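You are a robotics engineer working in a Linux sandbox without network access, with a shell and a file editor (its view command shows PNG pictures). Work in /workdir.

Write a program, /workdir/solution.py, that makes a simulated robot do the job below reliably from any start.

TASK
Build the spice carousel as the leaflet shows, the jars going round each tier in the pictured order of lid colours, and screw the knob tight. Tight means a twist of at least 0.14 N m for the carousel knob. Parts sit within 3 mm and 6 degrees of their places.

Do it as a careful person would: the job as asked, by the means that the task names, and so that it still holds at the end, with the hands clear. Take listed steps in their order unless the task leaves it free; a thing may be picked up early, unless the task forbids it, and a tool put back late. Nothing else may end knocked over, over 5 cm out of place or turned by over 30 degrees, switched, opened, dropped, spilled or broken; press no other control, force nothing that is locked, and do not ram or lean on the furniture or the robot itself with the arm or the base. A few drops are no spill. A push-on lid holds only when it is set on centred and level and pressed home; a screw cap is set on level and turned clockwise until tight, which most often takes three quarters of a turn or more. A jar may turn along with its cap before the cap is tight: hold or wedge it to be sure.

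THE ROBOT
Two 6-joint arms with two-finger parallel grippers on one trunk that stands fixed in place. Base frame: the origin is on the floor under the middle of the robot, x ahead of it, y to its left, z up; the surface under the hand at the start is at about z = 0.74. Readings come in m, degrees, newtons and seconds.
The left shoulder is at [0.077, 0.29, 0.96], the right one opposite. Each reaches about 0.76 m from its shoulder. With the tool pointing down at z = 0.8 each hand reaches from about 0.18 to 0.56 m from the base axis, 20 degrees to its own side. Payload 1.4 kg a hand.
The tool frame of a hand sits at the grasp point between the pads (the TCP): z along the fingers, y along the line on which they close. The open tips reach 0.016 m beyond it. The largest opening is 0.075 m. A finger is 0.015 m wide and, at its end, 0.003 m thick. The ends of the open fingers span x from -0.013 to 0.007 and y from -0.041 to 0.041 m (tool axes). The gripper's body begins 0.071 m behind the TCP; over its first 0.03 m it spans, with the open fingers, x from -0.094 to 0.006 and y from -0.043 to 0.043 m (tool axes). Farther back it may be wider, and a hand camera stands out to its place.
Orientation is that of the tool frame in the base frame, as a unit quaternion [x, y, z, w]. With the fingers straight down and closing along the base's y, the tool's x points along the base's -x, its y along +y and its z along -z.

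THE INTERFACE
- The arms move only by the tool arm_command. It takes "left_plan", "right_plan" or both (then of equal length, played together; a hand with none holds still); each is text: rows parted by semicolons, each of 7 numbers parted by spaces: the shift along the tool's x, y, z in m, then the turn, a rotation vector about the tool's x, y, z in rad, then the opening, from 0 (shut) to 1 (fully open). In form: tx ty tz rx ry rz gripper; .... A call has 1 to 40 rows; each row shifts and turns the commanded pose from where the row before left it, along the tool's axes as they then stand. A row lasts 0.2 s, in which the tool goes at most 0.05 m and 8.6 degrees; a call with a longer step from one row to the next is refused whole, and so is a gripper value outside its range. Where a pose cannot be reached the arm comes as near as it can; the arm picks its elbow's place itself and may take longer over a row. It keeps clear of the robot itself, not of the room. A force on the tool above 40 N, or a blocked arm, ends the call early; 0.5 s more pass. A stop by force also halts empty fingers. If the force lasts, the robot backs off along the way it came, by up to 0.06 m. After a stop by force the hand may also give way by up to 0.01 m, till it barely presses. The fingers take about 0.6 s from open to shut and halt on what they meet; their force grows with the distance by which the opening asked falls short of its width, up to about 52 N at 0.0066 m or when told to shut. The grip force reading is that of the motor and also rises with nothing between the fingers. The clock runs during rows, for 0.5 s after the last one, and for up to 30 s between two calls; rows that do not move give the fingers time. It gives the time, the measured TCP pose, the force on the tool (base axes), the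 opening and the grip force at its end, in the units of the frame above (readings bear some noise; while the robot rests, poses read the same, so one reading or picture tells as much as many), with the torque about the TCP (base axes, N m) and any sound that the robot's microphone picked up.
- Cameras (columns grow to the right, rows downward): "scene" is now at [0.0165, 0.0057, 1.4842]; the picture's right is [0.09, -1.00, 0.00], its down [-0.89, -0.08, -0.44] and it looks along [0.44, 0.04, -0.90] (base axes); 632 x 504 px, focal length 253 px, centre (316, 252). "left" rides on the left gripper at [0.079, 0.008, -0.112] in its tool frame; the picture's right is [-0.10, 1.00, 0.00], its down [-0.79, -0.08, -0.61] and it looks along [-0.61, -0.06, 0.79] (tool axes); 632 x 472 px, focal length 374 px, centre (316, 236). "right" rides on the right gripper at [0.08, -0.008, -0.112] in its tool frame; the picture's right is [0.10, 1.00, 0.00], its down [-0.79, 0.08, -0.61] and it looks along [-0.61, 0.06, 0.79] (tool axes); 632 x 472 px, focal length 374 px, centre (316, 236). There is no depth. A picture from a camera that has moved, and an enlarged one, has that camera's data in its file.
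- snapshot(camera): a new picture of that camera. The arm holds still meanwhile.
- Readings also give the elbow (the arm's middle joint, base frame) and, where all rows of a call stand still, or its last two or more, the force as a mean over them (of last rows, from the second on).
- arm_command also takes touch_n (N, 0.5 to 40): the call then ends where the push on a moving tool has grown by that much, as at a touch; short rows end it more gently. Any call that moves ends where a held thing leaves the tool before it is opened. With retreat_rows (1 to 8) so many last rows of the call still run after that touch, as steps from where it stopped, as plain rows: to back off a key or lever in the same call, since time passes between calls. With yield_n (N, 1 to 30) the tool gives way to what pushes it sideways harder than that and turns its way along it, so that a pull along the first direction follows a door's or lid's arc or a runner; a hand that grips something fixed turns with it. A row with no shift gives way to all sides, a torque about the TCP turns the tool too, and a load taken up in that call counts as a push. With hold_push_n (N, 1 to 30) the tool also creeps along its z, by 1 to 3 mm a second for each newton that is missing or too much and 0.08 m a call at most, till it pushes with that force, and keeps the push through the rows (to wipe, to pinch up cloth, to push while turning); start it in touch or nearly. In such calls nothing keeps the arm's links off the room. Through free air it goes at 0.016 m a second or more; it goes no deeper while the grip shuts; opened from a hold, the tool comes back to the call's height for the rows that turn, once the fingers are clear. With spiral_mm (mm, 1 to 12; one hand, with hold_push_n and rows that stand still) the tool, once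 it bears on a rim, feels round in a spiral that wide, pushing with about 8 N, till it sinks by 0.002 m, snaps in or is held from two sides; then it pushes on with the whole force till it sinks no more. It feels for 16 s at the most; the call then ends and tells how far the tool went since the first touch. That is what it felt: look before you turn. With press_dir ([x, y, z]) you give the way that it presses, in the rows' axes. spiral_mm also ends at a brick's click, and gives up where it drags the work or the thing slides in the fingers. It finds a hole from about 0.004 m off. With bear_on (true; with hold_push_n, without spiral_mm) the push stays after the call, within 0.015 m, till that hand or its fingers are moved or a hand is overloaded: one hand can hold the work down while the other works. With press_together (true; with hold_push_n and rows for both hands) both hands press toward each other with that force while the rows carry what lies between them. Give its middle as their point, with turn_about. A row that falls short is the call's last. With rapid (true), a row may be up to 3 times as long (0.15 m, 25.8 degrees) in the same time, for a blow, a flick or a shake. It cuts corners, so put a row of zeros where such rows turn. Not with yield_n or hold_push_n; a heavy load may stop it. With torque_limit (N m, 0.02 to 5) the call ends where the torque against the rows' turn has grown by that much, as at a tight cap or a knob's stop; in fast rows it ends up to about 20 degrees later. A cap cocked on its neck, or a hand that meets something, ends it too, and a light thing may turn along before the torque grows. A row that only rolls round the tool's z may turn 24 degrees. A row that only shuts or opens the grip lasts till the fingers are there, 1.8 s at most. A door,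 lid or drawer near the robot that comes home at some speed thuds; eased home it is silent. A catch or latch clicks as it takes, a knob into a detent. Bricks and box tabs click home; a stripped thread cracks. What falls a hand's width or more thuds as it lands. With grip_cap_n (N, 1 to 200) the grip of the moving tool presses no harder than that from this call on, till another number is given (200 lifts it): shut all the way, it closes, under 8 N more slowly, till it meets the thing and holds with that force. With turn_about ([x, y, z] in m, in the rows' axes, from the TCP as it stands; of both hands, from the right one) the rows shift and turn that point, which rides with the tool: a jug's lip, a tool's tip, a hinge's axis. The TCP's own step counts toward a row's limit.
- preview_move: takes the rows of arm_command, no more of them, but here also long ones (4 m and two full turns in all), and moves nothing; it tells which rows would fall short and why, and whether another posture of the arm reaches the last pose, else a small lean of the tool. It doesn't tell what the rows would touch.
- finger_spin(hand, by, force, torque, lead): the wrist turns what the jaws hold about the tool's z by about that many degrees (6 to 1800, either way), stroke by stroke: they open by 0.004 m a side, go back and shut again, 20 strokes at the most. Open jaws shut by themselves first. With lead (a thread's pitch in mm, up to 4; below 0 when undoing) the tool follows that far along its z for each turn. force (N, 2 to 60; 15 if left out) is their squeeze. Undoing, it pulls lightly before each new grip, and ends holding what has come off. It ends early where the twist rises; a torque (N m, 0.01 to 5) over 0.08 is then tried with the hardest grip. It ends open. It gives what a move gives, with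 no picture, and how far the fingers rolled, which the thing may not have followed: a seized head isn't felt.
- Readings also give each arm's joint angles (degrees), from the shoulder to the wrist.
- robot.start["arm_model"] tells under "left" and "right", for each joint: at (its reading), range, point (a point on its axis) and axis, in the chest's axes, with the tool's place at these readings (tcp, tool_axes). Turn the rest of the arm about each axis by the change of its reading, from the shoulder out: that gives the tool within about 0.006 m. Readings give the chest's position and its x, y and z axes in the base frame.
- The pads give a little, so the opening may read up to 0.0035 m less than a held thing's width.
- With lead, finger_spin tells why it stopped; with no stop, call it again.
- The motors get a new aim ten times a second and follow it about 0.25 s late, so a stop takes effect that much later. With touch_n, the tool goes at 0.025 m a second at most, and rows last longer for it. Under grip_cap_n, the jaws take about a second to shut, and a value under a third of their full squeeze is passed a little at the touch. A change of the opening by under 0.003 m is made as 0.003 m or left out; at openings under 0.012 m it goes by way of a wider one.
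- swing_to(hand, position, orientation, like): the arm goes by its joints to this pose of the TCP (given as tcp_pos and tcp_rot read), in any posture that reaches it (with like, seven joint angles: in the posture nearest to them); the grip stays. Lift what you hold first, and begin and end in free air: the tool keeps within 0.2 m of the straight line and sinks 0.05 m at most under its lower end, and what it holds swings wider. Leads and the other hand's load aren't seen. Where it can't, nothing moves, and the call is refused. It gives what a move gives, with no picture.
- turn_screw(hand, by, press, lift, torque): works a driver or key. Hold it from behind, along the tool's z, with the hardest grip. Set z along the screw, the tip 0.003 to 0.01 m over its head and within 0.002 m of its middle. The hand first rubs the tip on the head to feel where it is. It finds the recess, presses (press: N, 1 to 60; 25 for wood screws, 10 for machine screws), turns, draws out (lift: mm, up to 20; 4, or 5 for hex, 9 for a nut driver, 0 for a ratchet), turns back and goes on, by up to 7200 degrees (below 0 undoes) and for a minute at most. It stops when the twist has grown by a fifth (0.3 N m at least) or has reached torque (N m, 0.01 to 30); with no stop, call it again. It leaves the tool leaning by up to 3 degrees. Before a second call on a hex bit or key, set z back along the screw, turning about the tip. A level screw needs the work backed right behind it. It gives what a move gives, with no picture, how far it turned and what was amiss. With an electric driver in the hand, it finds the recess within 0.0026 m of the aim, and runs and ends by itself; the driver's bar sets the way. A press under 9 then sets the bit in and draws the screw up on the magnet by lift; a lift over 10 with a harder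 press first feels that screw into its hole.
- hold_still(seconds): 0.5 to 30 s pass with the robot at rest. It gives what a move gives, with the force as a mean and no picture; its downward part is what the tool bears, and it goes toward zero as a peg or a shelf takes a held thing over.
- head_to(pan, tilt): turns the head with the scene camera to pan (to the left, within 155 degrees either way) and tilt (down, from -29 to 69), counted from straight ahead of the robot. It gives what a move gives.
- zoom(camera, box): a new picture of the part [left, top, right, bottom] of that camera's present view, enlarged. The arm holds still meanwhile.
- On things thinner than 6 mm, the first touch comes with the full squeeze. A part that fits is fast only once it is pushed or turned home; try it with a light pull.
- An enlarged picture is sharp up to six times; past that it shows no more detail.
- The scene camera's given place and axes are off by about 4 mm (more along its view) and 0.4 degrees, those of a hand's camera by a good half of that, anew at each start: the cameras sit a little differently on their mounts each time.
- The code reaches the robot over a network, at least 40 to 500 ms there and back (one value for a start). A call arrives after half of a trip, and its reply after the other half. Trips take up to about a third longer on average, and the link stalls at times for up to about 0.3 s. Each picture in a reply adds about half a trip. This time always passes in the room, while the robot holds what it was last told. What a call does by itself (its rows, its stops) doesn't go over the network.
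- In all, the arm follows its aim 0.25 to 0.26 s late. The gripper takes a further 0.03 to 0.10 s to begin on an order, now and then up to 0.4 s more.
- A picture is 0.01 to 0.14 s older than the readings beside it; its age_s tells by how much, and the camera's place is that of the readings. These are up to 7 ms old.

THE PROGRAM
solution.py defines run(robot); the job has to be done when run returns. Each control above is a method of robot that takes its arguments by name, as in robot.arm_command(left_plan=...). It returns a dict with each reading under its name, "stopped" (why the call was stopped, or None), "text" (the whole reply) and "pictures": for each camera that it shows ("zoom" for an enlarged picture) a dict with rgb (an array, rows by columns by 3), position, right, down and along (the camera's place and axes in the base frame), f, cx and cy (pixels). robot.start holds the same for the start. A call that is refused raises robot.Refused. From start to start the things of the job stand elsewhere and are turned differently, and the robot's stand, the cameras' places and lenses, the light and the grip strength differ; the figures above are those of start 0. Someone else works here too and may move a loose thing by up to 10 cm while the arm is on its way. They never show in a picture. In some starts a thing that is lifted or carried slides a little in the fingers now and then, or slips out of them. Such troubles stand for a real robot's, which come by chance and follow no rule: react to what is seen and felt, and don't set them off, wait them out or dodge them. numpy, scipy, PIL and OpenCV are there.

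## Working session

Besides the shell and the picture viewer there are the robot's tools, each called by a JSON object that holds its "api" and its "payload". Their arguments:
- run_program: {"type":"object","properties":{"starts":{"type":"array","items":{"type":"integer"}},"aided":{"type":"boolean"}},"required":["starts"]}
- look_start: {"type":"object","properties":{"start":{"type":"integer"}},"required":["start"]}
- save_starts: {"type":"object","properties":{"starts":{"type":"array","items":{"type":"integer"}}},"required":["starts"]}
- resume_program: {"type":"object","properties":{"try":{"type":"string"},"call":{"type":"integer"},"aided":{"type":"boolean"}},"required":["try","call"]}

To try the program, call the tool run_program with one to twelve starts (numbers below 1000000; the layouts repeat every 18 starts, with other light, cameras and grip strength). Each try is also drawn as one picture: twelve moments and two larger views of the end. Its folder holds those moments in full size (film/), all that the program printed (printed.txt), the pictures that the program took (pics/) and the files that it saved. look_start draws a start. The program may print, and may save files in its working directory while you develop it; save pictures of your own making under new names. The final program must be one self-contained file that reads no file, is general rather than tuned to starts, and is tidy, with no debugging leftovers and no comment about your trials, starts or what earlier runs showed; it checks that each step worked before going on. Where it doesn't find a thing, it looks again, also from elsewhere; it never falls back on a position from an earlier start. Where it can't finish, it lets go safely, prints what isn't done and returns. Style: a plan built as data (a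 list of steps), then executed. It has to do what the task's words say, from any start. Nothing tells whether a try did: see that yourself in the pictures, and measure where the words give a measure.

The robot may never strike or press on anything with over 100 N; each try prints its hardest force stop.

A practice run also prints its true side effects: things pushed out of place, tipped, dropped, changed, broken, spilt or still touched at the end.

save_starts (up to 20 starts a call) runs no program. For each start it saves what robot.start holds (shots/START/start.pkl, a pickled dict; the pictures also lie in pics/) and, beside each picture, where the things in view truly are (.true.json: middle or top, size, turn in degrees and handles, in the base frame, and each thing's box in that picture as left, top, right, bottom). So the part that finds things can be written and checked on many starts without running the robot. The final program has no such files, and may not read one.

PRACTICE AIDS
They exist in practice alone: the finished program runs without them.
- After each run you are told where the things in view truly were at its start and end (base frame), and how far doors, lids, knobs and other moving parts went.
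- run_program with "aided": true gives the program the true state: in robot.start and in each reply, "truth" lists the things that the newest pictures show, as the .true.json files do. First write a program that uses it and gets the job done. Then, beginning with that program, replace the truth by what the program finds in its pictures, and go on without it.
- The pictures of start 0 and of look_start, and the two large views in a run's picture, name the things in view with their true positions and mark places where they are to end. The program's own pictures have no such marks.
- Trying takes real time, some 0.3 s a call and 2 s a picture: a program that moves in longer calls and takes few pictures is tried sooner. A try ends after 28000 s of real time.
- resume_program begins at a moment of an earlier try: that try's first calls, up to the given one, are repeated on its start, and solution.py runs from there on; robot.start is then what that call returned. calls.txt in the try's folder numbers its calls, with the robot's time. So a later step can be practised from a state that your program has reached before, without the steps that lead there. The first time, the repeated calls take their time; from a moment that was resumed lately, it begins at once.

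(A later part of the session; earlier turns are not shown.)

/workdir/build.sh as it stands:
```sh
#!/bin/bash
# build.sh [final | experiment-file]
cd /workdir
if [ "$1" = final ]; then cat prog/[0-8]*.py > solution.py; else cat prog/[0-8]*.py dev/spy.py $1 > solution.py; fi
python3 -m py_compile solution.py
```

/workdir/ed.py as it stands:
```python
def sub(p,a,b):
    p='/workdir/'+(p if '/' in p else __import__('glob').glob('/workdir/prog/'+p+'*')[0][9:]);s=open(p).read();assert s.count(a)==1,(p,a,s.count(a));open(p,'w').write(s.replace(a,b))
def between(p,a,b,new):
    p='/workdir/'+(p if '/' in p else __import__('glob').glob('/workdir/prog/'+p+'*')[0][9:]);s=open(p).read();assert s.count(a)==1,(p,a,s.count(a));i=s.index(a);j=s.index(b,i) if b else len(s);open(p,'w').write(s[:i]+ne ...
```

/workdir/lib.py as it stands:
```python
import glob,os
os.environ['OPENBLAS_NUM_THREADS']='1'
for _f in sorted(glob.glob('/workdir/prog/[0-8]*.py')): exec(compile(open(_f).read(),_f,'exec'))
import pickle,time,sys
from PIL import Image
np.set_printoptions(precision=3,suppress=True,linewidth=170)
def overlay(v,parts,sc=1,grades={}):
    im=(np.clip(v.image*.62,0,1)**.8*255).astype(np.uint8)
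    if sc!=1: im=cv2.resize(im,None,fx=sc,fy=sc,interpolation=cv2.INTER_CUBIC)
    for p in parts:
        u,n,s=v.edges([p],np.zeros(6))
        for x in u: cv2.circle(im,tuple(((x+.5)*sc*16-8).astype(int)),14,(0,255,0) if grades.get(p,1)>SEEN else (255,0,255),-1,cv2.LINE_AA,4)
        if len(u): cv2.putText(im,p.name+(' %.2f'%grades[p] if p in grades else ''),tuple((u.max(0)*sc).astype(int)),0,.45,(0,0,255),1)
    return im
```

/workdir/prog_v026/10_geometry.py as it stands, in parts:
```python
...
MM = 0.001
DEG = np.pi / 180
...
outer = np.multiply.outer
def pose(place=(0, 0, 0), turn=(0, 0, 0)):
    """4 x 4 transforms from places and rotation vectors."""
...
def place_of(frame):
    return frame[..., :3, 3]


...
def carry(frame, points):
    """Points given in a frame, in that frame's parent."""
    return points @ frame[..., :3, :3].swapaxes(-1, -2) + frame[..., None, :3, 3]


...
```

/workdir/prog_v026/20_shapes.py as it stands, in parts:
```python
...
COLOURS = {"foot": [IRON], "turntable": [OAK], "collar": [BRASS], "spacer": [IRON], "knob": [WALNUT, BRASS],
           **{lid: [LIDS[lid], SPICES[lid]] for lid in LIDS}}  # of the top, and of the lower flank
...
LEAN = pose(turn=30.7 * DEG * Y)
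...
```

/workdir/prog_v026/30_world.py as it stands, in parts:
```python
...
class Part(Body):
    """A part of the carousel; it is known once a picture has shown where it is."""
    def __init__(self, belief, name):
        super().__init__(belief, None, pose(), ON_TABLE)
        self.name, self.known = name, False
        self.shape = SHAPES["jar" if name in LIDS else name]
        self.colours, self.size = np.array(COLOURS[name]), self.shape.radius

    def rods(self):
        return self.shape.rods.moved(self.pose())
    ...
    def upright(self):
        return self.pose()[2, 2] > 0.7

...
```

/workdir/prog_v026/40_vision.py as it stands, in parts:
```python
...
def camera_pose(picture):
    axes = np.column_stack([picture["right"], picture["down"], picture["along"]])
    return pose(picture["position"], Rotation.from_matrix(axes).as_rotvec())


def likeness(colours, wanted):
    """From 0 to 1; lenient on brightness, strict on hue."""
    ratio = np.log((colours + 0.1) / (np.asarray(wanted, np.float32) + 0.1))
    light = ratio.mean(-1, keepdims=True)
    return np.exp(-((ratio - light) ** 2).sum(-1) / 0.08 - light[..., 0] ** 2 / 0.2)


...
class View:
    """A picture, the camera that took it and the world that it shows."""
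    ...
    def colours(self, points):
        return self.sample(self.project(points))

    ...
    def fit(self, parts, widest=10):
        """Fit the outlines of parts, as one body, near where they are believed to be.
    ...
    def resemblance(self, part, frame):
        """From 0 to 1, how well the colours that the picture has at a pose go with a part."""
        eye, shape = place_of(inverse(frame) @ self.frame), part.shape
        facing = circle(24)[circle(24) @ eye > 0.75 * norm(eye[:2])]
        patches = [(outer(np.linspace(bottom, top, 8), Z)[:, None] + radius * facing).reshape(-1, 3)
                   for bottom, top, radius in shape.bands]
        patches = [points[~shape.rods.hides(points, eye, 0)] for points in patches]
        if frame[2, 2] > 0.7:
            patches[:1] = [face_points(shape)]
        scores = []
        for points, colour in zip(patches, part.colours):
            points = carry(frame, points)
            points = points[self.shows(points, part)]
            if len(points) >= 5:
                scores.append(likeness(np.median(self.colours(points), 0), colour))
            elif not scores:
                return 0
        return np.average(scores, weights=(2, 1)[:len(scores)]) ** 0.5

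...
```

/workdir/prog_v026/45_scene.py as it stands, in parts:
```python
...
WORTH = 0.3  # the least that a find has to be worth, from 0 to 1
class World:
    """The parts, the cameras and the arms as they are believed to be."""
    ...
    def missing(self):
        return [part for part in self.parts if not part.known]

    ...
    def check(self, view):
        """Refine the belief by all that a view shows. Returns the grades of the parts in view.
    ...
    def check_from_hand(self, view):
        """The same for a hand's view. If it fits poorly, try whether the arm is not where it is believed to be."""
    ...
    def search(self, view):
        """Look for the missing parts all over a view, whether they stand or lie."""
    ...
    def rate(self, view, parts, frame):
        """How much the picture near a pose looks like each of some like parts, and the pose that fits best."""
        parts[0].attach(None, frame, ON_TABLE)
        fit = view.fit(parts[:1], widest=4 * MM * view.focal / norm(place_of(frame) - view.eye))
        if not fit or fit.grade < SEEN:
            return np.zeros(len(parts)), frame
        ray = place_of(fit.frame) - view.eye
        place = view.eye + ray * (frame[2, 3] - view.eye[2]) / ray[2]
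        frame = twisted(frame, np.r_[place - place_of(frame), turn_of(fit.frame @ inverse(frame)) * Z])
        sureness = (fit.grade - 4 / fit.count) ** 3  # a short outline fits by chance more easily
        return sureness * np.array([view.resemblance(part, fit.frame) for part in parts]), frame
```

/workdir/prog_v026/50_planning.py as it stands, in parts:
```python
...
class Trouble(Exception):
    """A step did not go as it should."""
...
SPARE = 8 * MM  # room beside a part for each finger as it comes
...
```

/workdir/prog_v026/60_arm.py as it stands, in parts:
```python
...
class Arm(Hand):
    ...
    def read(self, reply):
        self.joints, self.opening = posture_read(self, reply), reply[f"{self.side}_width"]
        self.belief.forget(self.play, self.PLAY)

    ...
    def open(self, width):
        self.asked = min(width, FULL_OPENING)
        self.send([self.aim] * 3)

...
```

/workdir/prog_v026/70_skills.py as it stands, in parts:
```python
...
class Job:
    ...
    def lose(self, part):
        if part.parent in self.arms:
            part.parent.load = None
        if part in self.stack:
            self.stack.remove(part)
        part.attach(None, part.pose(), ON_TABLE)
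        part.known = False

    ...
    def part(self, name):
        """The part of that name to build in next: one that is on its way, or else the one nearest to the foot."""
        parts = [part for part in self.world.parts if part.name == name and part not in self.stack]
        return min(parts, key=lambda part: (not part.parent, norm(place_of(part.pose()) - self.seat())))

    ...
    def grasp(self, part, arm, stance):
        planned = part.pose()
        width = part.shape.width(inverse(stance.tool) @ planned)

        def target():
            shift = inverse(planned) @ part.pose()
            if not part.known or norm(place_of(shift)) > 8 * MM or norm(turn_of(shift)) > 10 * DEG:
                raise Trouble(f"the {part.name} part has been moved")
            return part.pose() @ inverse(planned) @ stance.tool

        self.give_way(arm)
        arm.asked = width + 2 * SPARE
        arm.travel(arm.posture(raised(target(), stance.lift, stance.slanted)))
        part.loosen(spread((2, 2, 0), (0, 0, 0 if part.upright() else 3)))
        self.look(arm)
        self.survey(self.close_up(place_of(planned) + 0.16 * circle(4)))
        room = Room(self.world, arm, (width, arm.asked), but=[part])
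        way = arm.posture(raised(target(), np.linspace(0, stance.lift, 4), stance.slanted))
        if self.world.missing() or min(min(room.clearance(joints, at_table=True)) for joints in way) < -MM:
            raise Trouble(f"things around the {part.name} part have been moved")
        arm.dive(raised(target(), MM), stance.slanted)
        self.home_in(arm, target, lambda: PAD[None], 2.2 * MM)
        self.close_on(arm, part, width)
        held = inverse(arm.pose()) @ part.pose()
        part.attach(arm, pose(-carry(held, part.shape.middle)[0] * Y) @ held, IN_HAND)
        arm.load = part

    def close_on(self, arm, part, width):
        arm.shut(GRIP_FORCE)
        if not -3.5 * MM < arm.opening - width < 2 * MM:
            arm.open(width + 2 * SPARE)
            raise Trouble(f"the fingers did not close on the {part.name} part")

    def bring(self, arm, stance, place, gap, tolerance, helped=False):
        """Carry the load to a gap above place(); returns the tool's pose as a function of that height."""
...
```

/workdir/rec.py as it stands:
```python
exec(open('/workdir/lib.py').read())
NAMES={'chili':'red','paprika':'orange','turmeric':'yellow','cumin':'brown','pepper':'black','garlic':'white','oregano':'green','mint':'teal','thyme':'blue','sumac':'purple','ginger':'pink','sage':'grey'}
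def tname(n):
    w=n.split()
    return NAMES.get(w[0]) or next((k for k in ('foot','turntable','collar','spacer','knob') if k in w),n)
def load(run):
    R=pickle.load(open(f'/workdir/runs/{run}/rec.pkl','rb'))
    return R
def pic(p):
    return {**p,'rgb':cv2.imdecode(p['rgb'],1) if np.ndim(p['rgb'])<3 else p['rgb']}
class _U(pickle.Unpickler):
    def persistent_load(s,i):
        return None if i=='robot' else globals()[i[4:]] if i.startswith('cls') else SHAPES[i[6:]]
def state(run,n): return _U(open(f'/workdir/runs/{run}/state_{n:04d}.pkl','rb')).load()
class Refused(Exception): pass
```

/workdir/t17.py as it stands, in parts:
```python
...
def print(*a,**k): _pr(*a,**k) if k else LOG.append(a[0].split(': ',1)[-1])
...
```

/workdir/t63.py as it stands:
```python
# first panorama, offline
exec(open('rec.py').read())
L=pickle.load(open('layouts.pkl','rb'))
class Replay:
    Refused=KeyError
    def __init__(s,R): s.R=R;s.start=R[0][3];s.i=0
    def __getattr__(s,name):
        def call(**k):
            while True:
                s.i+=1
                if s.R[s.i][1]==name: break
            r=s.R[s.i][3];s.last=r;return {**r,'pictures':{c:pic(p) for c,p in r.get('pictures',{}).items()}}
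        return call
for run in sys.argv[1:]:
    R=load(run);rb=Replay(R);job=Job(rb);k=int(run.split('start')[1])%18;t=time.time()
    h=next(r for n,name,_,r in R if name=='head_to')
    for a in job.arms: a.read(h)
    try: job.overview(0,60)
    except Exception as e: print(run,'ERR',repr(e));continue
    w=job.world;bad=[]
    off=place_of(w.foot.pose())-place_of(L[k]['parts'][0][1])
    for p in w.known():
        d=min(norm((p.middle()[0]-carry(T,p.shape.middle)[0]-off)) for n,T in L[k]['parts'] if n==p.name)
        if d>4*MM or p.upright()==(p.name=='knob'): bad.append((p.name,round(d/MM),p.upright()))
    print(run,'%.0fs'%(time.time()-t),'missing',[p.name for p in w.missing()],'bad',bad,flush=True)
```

View /tmp/m.png

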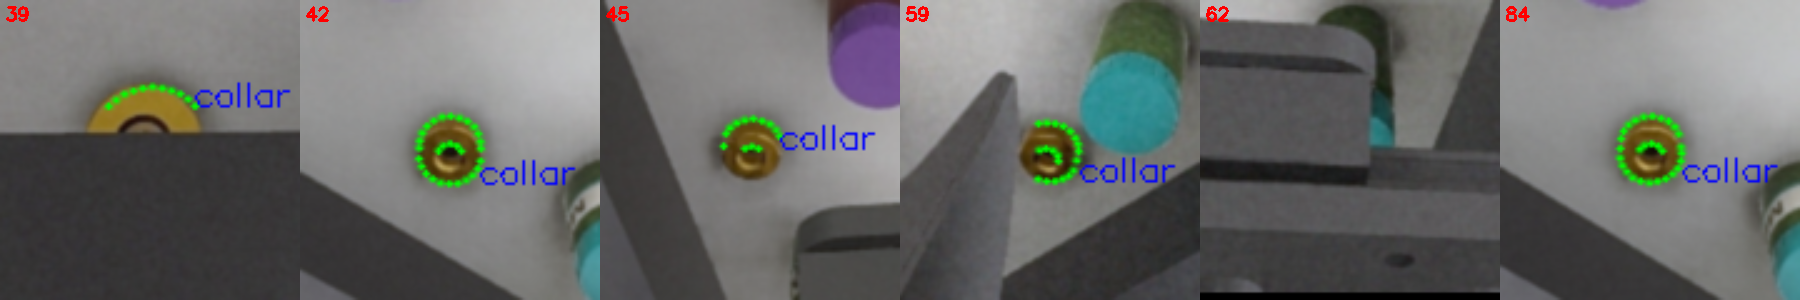

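```bash
cd /workdir && sed -n 761,888p runs/026_start99/dev.txt | grep -v "follow\|settle\|swing_to" | sed -E 's/(view [a-z]+:).*(collar [0-9.]+).*/\1 \2/' | cut -c1-190 | head -70
```

```text
   choice collar left cost 2.71 tilt -5 head 11 lift 90 slant 0 at [181.34  66.36 753.8 ]
#437 802.1s arm_command {'left_plan': 19} F[-0.7, 0.5, 0.1] T[0.01, 0.01, -0.07] w43.6 g0 
#439 view left: turntable 0.94 teal 0.98 yellow 0.96 turntable 1.00 orange 0.97 foot 1.00 | missing []
      belief-truth foot [-0.52  2.47 -0.3 ] tilt 0.0/0 [0.377, -0.076, 0.834] -90.0 collar [3.24 6.47 7.8 ] tilt 90.0/0 [0.184, 0.061, 0.746] 37.0
#440 view scene: turntable 0.92 turntable 0.98 teal 0.96 orange 0.91 | missing []
      belief-truth foot [-0.18  2.47 -0.3 ] tilt 0.0/0 [0.377, -0.076, 0.834] -90.0 collar [3.24 6.47 7.8 ] tilt 90.0/0 [0.184, 0.061, 0.746] 37.0
#441 806.7s arm_command {'left_plan': 12} F[0.6, -2.0, 8.3] T[0.54, -0.52, -0.02] w43.6 g0 
#442 view left:  | missing []
      belief-truth foot [-0.18  2.47 -0.3 ] tilt 0.0/0 [0.377, -0.076, 0.834] -90.0 collar [3.24 6.47 7.8 ] tilt 90.0/0 [0.184, 0.061, 0.746] 37.0
#444 811.9s arm_command {'left_plan': 17, 'rapid': True} F[-0.1, -1.1, 6.6] T[0.33, -0.33, 0.08] w43.6 g0 
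#445 view left:  | missing []
      belief-truth foot [-0.18  2.47 -0.3 ] tilt 0.0/0 [0.377, -0.076, 0.834] -90.0 collar [3.24 6.47 7.8 ] tilt 90.0/0 [0.184, 0.061, 0.746] 37.0
#447 817.1s arm_command {'left_plan': 17, 'rapid': True} F[0.7, -0.8, 8.5] T[0.57, -0.54, 0.03] w43.6 g0 
#448 view left:  | missing []
      belief-truth foot [-0.18  2.47 -0.3 ] tilt 0.0/0 [0.377, -0.076, 0.834] -90.0 collar [3.24 6.47 7.8 ] tilt 90.0/0 [0.184, 0.061, 0.746] 37.0
#450 822.3s arm_command {'left_plan': 17, 'rapid': True} F[-0.8, 0.1, 9.5] T[0.55, -0.53, 0.03] w43.6 g0 
#451 view left:  | missing []
      belief-truth foot [-0.18  2.47 -0.3 ] tilt 0.0/0 [0.377, -0.076, 0.834] -90.0 collar [3.24 6.47 7.8 ] tilt 90.0/0 [0.184, 0.061, 0.746] 37.0
#453 827.5s arm_command {'left_plan': 17, 'rapid': True} F[0.4, -0.7, 8.4] T[0.57, -0.56, 0.02] w43.6 g0 
#454 view left:  | missing []
      belief-truth foot [-0.18  2.47 -0.3 ] tilt 0.0/0 [0.377, -0.076, 0.834] -90.0 collar [3.24 6.47 7.8 ] tilt 90.0/0 [0.184, 0.061, 0.746] 37.0
#456 832.7s arm_command {'left_plan': 17, 'rapid': True} F[-0.6, -0.6, 10.0] T[0.56, -0.59, 0.02] w43.6 g0 
#457 view left:  | missing []
      belief-truth foot [-0.18  2.47 -0.3 ] tilt 0.0/0 [0.377, -0.076, 0.834] -90.0 collar [3.24 6.47 7.8 ] tilt 90.0/0 [0.184, 0.061, 0.746] 37.0
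#458 835.8s arm_command {'left_plan': 5, 'grip_cap_n': 30} F[1.7, 0.2, 6.2] T[0.12, -0.07, 0.02] w0.0 g0 
#459 838.2s arm_command {'left_plan': 3} F[0.9, 0.3, 1.2] T[0.0, 0.02, -0.02] w43.2 g0 
PRINT thread collar: the fingers did not close on the collar part
#460 841.3s arm_command {'left_plan': 12} F[0.2, -0.5, -0.1] T[-0.04, -0.02, -0.02] w43.2 g0 
   choice collar left cost 2.94 tilt -5 head 11 lift 90 slant 0 at [181.34  66.36 753.8 ]
#461 844.5s arm_command {'left_plan': 5} F[0.9, -0.1, 0.4] T[-0.02, 0.0, -0.01] w43.2 g0 
#463 view left: turntable 0.95 teal 0.97 turntable 1.00 yellow 0.91 orange 0.98 foot 1.00 | missing []
      belief-truth foot [-0.28  2.57 -0.3 ] tilt 0.0/0 [0.377, -0.076, 0.834] -90.0 collar [3.24 6.47 7.8 ] tilt 90.0/0 [0.184, 0.061, 0.746] 37.0
#464 view scene: turntable 0.92 turntable 0.97 teal 0.97 orange 0.91 | missing []
      belief-truth foot [ 0.   2.5 -0.3] tilt 0.0/0 [0.377, -0.076, 0.834] -90.0 collar [3.24 6.47 7.8 ] tilt 90.0/0 [0.184, 0.061, 0.746] 37.0
#465 849.2s arm_command {'left_plan': 12} F[1.4, -1.4, 4.4] T[0.41, -0.41, -0.01] w43.2 g0 
#466 view left:  | missing []
      belief-truth foot [ 0.   2.5 -0.3] tilt 0.0/0 [0.377, -0.076, 0.834] -90.0 collar [3.24 6.47 7.8 ] tilt 90.0/0 [0.184, 0.061, 0.746] 37.0
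#468 854.4s arm_command {'left_plan': 17, 'rapid': True} F[-1.2, 0.3, 3.2] T[0.24, -0.24, 0.08] w43.6 g0 
#469 view left:  | missing []
      belief-truth foot [ 0.   2.5 -0.3] tilt 0.0/0 [0.377, -0.076, 0.834] -90.0 collar [3.24 6.47 7.8 ] tilt 90.0/0 [0.184, 0.061, 0.746] 37.0
#471 859.6s arm_command {'left_plan': 17, 'rapid': True} F[-1.1, 0.0, 5.5] T[0.3, -0.44, 0.05] w43.6 g0 
#472 view left:  | missing []
      belief-truth foot [ 0.   2.5 -0.3] tilt 0.0/0 [0.377, -0.076, 0.834] -90.0 collar [3.24 6.47 7.8 ] tilt 90.0/0 [0.184, 0.061, 0.746] 37.0
#473 862.1s arm_command {'left_plan': 5, 'grip_cap_n': 30} F[-0.6, 1.3, 4.5] T[0.06, -0.06, 0.04] w26.3 g27 
#474 865.1s arm_command {'left_plan': 12} F[0.7, -0.6, 0.3] T[0.02, -0.03, 0.03] w26.3 g28 
#475 view left: collar 0.84
      belief-truth foot [ 0.01  2.43 -0.3 ] tilt 0.0/0 [0.377, -0.076, 0.834] -90.0 collar [0.26 2.11 3.88] tilt 89.8/0 [0.185, 0.063, 0.831] 38.0
   bring cost 0.11 tilt 86 head -70 lift 96 to [377.02 -73.56 900.2 ]
#476 view scene: turntable 0.90 turntable 0.90 blue 0.91 grey 0.95 orange 0.98 foot 0.84 | missing []
      belief-truth foot [-0.09  2.45 -0.3 ] tilt 0.0/0 [0.377, -0.076, 0.834] -90.0 collar [0.23 2.14 3.92] tilt 89.8/0 [0.185, 0.063, 0.831] 38.0
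#477 872.2s arm_command {'left_plan': 27} F[1.5, -2.0, -1.5] T[-0.02, -0.01, -0.02] w26.3 g27 
#479 view left: collar 0.70
      belief-truth foot [-0.09  2.45 -0.3 ] tilt 0.0/0 [0.377, -0.076, 0.834] -90.0 collar [-0.02  3.67 -0.64] tilt 3.9/90 [0.377, -0.079, 1.0] 20.0
#480 876.8s arm_command {'left_plan': 14} F[-0.1, 0.2, 0.1] T[0.08, 0.02, -0.02] w26.3 g27 
#481 view left: collar 0.80
      belief-truth foot [-0.07  2.45 -0.3 ] tilt 0.0/0 [0.377, -0.076, 0.834] -90.0 collar [1.46 1.03 2.51] tilt 7.4/94 [0.375, -0.078, 0.941] 27.0
#482 view scene: collar 0.55
      belief-truth foot [-0.08  2.44 -0.3 ] tilt 0.0/0 [0.377, -0.076, 0.834] -90.0 collar [1.45 1.05 2.49] tilt 7.4/94 [0.375, -0.078, 0.941] 27.0
PRINT thread collar: a pose is out of reach
#484 880.1s arm_command {'left_plan': 5, 'grip_cap_n': 30} F[-1.3, 1.0, 0.2] T[0.07, 0.0, 0.0] w26.3 g27 
#485 882.7s arm_command {'left_plan': 10} F[0.3, 0.3, -0.4] T[0.02, 0.01, 0.0] w26.3 g27 
   bring cost 2.02 tilt 7 head 20 lift 90 to [380.   230.71 753.8 ]
#486 view scene: purple 0.98 | missing []
      belief-truth foot [-0.08  2.44 -0.3 ] tilt 0.0/0 [0.377, -0.076, 0.834] -90.0 collar [0.74 0.39 1.11] tilt 7.5/93 [0.375, -0.077, 1.002] 27.0
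#487 889.2s arm_command {'left_plan': 27} F[-1.0, 0.5, -1.4] T[0.02, -0.06, 0.02] w26.3 g27 
#489 view left: collar 0.88
      belief-truth foot [-0.08  2.44 -0.3 ] tilt 0.0/0 [0.377, -0.076, 0.834] -90.0 collar [ 2.3   3.55 -1.47] tilt 87.5/11 [0.384, 0.229, 0.843] 48.0
#490 893.1s arm_command {'left_plan': 11} F[-0.9, -0.2, -1.9] T[0.03, -0.05, 0.01] w26.3 g27 
#491 view left: collar 0.73
      belief-truth foot [-0.08  2.44 -0.3 ] tilt 0.0/0 [0.377, -0.076, 0.834] -90.0 collar [ 2.53  3.77 -1.26] tilt 89.8/8 [0.381, 0.229, 0.761] 48.0
```

```bash
cd /workdir && python - <<'E'
from ed import *
sub('30','''        self.colours, self.size = np.array(COLOURS[name]), self.shape.radius
''','''        self.colours, self.size = np.array(COLOURS[name]), self.shape.radius
        self.shades = (1, 0.7, 0.5, 0.35) if name == "collar" else (1,)  # brass mirrors what is dark around it
''')
sub('40','scores.append(likeness(np.median(self.colours(points), 0), colour))','scores.append(likeness(np.median(self.colours(points), 0), outer(part.shades, colour)).max())')
E
cat > t72.py <<'E'
exec(open('rec.py').read())
Part.shades=property(lambda p:(1,.7,.5,.35) if p.name=='collar' else (1,))
run=sys.argv[1];R=load(run);D={n:(name,k,r) for n,name,k,r in R}
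s=int(sys.argv[2]);name=sys.argv[3]
_rate=World.rate
for n in map(int,sys.argv[4:]):
    job=state(run,s);w=job.world;w.bar=WORTH
    if not w.missing(): job.lose(job.part(name))
    for b in job.arms: b.read([x for m,nm,_,x in R if m<=n and 'left_tcp_pos' in x][-1])
    if D[n][0]=='zoom':
        tiles=[[pic(D[n-7+4*j+i][2]['pictures']['zoom']) for i in range(4)] for j in range(2)]
        v=View(w,job.scene,{**tiles[0][0],'rgb':np.vstack([np.hstack([t['rgb'] for t in row]) for row in tiles])});w.check(v)
    else:
        side=D[n][1]['camera'];a=[a for a in job.arms if a.side==side][0]
        v=View(w,a.camera,pic(D[n][2]['pictures'][side]));w.check_from_hand(v)
    out=[]
    def rate(w,view,parts,frame):
        r=_rate(w,view,parts,frame);out.append((r[0].max(),r[1][2,2]>.7,(carry(r[1],parts[0].shape.middle)[0,:2]/MM).round()));return r
    World.rate=rate;p=w.missing()[0];w.search(v)
    print(n,p.known and ('up' if p.upright() else 'lying'),*['%s %.2f %s'%('up' if u else 'ly',*max([(a,c.tolist()) for a,b,c in out if b==u],default=(0,0))) for u in (True,False)])
E
python t72.py 026_start99 29 collar 39 42 45 48 51 54 59 62 65 68 71 84;python t72.py 025_start86 29 collar 50 53 56 59 62 65 70 73 76 79 82
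```

```text
39 False up 0.00 [378.0, 66.0] ly 0.16 [187.0, 58.0]
42 up up 0.42 [184.0, 62.0] ly 0.36 [188.0, 64.0]
45 lying up 0.00 [184.0, 62.0] ly 0.32 [188.0, 69.0]
48 False up 0.00 0 ly 0.00 0
51 False up 0.00 0 ly 0.00 0
54 False up 0.00 0 ly 0.00 0
59 up up 0.43 [185.0, 63.0] ly 0.36 [187.0, 57.0]
62 False up 0.00 [250.0, -154.0] ly 0.00 0
65 False up 0.00 [364.0, 92.0] ly 0.00 0
68 False up 0.00 0 ly 0.00 0
71 False up 0.00 [798.0, -22.0] ly 0.06 [610.0, -39.0]
84 lying up 0.42 [184.0, 62.0] ly 0.51 [188.0, 64.0]
50 lying up 0.00 [456.0, 114.0] ly 0.71 [252.0, 146.0]
53 False up 0.00 [252.0, 146.0] ly 0.28 [252.0, 146.0]
56 lying up 0.00 [534.0, -216.0] ly 0.45 [251.0, 146.0]
59 False up 0.00 [534.0, -184.0] ly 0.00 0
62 False up 0.00 0 ly 0.00 0
65 False up 0.00 0 ly 0.00 0
70 False up 0.00 [418.0, 152.0] ly 0.21 [252.0, 146.0]
73 False up 0.00 [534.0, -110.0] ly 0.00 0
76 False up 0.00 [776.0, -42.0] ly 0.00 0
79 False up 0.00 [528.0, -126.0] ly 0.00 0
82 False up 0.00 [782.0, 206.0] ly 0.00 0
```

```bash
cd /workdir && python - <<'E'
from ed import *
sub('30','''        self.name, self.known = name, False
''','''        self.name, self.known = name, False
        self.apt_to_lie = name == "knob"  # the others stand until they have been handled
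''')
sub('45','''        return sureness * np.array([view.resemblance(part, fit.frame) for part in parts]), frame''',
'''        odds = [1 if frame[2, 2] > 0.7 or part.apt_to_lie else 0.6 for part in parts]
        return sureness * np.multiply(odds, [view.resemblance(part, fit.frame) for part in parts]), frame''')
sub('70','''        self.close_on(arm, part, width)
        held =''','''        part.apt_to_lie = True
        self.close_on(arm, part, width)
        held =''')
E
sed -i 's/^Part.shades=.*/&\nPart.apt_to_lie=bool(int(os.environ.get("LIE",0)))/' t72.py
python t72.py 026_start99 29 collar 42 45 59 84
export LIE=1
for r in 025_start79 025_start87 026_start88 026_start91 026_start94 026_start95 026_start97; do for n in $(grep "search found \[('collar'" runs/$r/dev.txt | sed -E 's/#([0-9]+).*/\1/'); do s=$(ls runs/$r/state_* | sed -E 's/.*_0*([0-9]+).pkl/\1/' | awk -v n=$n '$1<n{s=$1}END{print s}'); [ -n "$s" ] && (echo -n "$r "; python t72.py $r $s collar $n 2>&1 | tail -1); done; done
```

```text
42 up up 0.42 [184.0, 62.0] ly 0.22 [188.0, 64.0]
45 False up 0.00 [184.0, 62.0] ly 0.19 [188.0, 69.0]
59 up up 0.43 [185.0, 63.0] ly 0.22 [187.0, 57.0]
84 up up 0.42 [184.0, 62.0] ly 0.31 [188.0, 64.0]
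025_start79 337 up up 0.68 [564.0, 200.0] ly 0.26 [558.0, 198.0]
025_start87 361 up up 0.58 [201.0, 56.0] ly 0.14 [198.0, 52.0]
026_start88 50 up up 0.56 [270.0, -69.0] ly 0.13 [266.0, -69.0]
026_start91 337 up up 0.53 [242.0, 184.0] ly 0.13 [239.0, 180.0]
026_start94 52 up up 0.58 [410.0, 160.0] ly 0.23 [402.0, 159.0]
026_start94 72 up up 0.62 [313.0, 176.0] ly 0.30 [312.0, 175.0]
026_start95 52 up up 0.59 [375.0, 185.0] ly 0.26 [374.0, 184.0]
026_start97 53 up up 0.57 [406.0, 147.0] ly 0.31 [405.0, 147.0]
026_start97 428 up up 0.70 [563.0, 197.0] ly 0.25 [557.0, 196.0]
```

```bash
cd /workdir && python - <<'E'
from ed import *
sub('70','''            arm.open(width + 2 * SPARE)
            raise Trouble(f"the fingers''','''            arm.open(width + 2 * SPARE)
            if not part.parent:
                self.lose(part)
            raise Trouble(f"the fingers''')
E
cat > t73.py <<'E'
exec(open('rec.py').read())
import glob
runs={}
for d in sorted(glob.glob('runs/02[456]_*')): runs[int(d.split('start')[1])%18]=d[5:]
print(sorted(runs));ims=[]
for k in sorted(runs):
    R=load(runs[k]);z=next(r for n,nm,_,r in R if nm=='zoom');p=pic(z['pictures']['zoom'])
    l=next(l for l in open(f'runs/{runs[k]}/dev.txt') if l.startswith('leaflet'));import re
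    v=[float(x) for x in re.findall(r'-?\d+\.?\d*(?:e-?\d+)?',l)];T=pose(v[1:4],np.array(v[4:7])*DEG)@LEAN
    ys,zs=np.linspace(.215,-.215,430),np.linspace(.303,0,303)
    P=carry(T,np.array([(0,y,z) for z in zs for y in ys]));C=camera_pose(p);L=(P-place_of(C))@C[:3,:3];u=np.array([p['cx'],p['cy']])+p['f']*L[:,:2]/L[:,2:]
    im=cv2.remap(p['rgb'],u.reshape(303,430,2).astype(np.float32),None,cv2.INTER_CUBIC)[100:];cv2.putText(im,str(k),(5,20),0,.7,(255,0,0),2);ims.append(im)
ims+=[0*ims[0]]*(-len(ims)%4)
Image.fromarray(np.vstack([np.hstack(ims[i:i+4]) for i in range(0,len(ims),4)])).save('/tmp/m.png')
E
python t73.py
```

```text
[0, 1, 2, 3, 4, 5, 6, 7, 8, 9, 10, 11, 12, 13, 14, 15, 16, 17]
```

View /tmp/m.png

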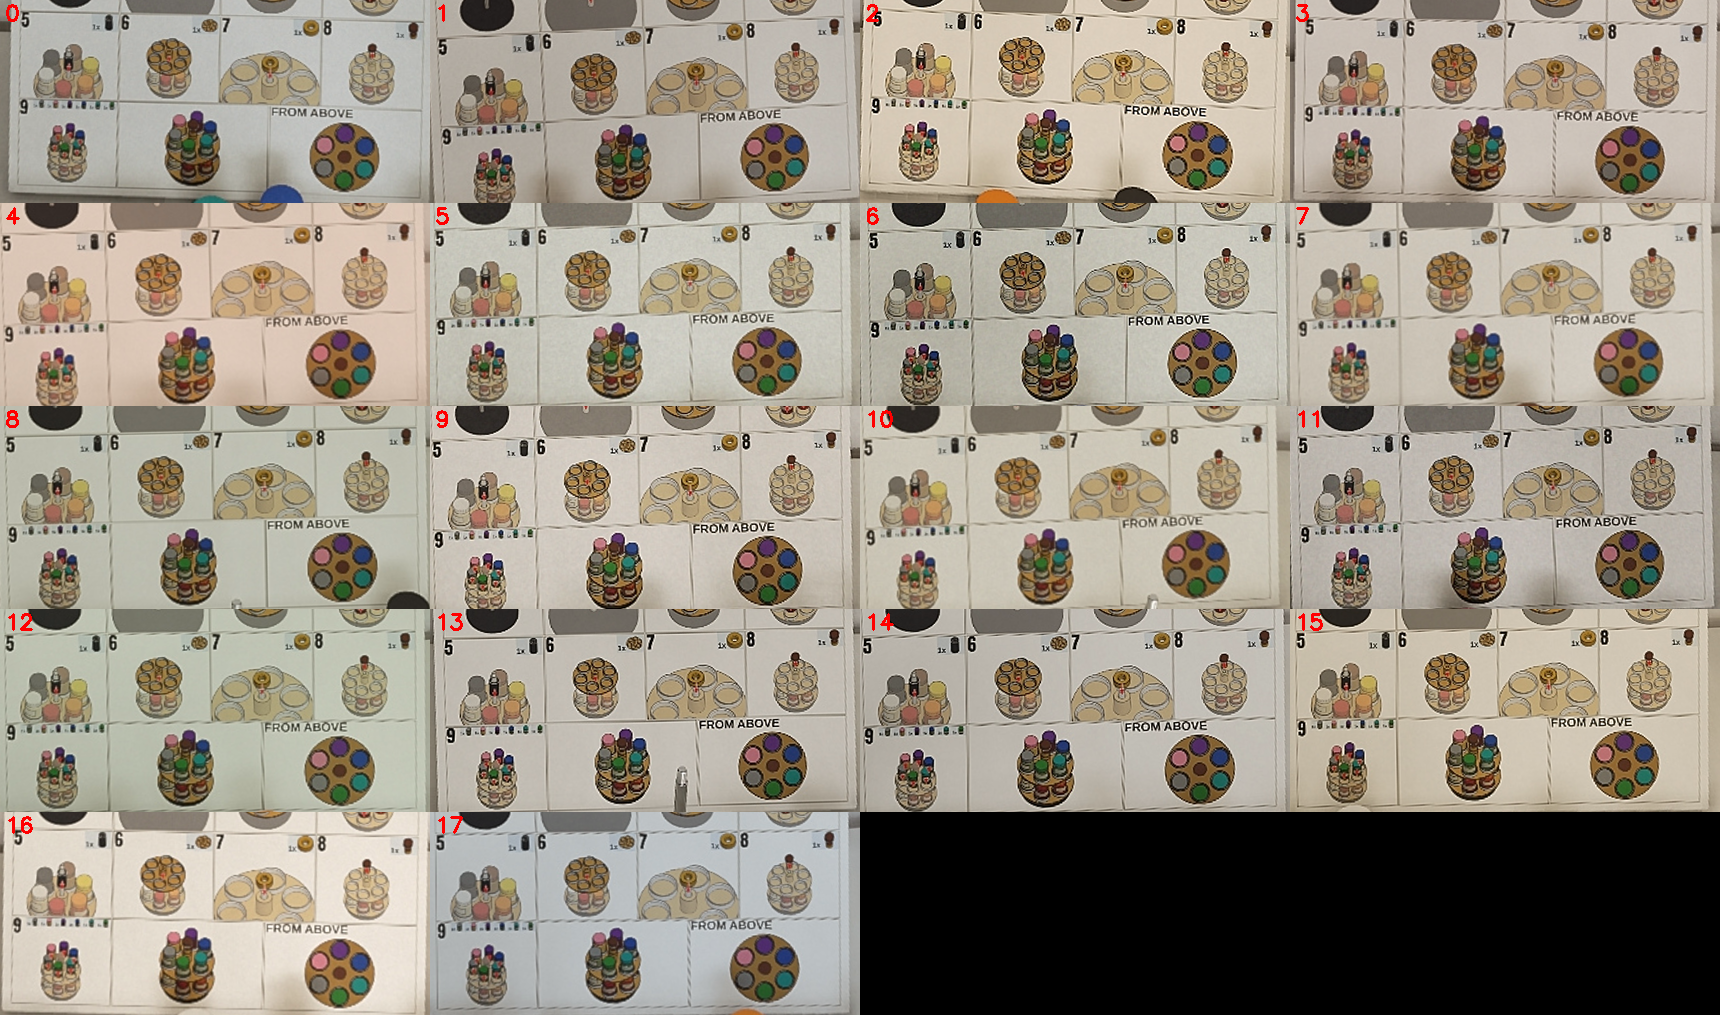

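```bash
cd /workdir && ./build.sh final && awk 'length>120 {print FILENAME": "FNR": "length}' solution.py; grep -n -i "truth\|open(\"\|pickle\|start [0-9]" solution.py; wc -l solution.py; timeout 200 python t17.py 0 5 | cut -c1-200; timeout 200 python t63.py 026_start99 026_start91 024_start65
```

```text
1979 solution.py
5 | 0 | 40s
026_start99 13s missing ['collar'] bad []
026_start91 11s missing ['knob'] bad []
024_start65 11s missing [] bad []
```

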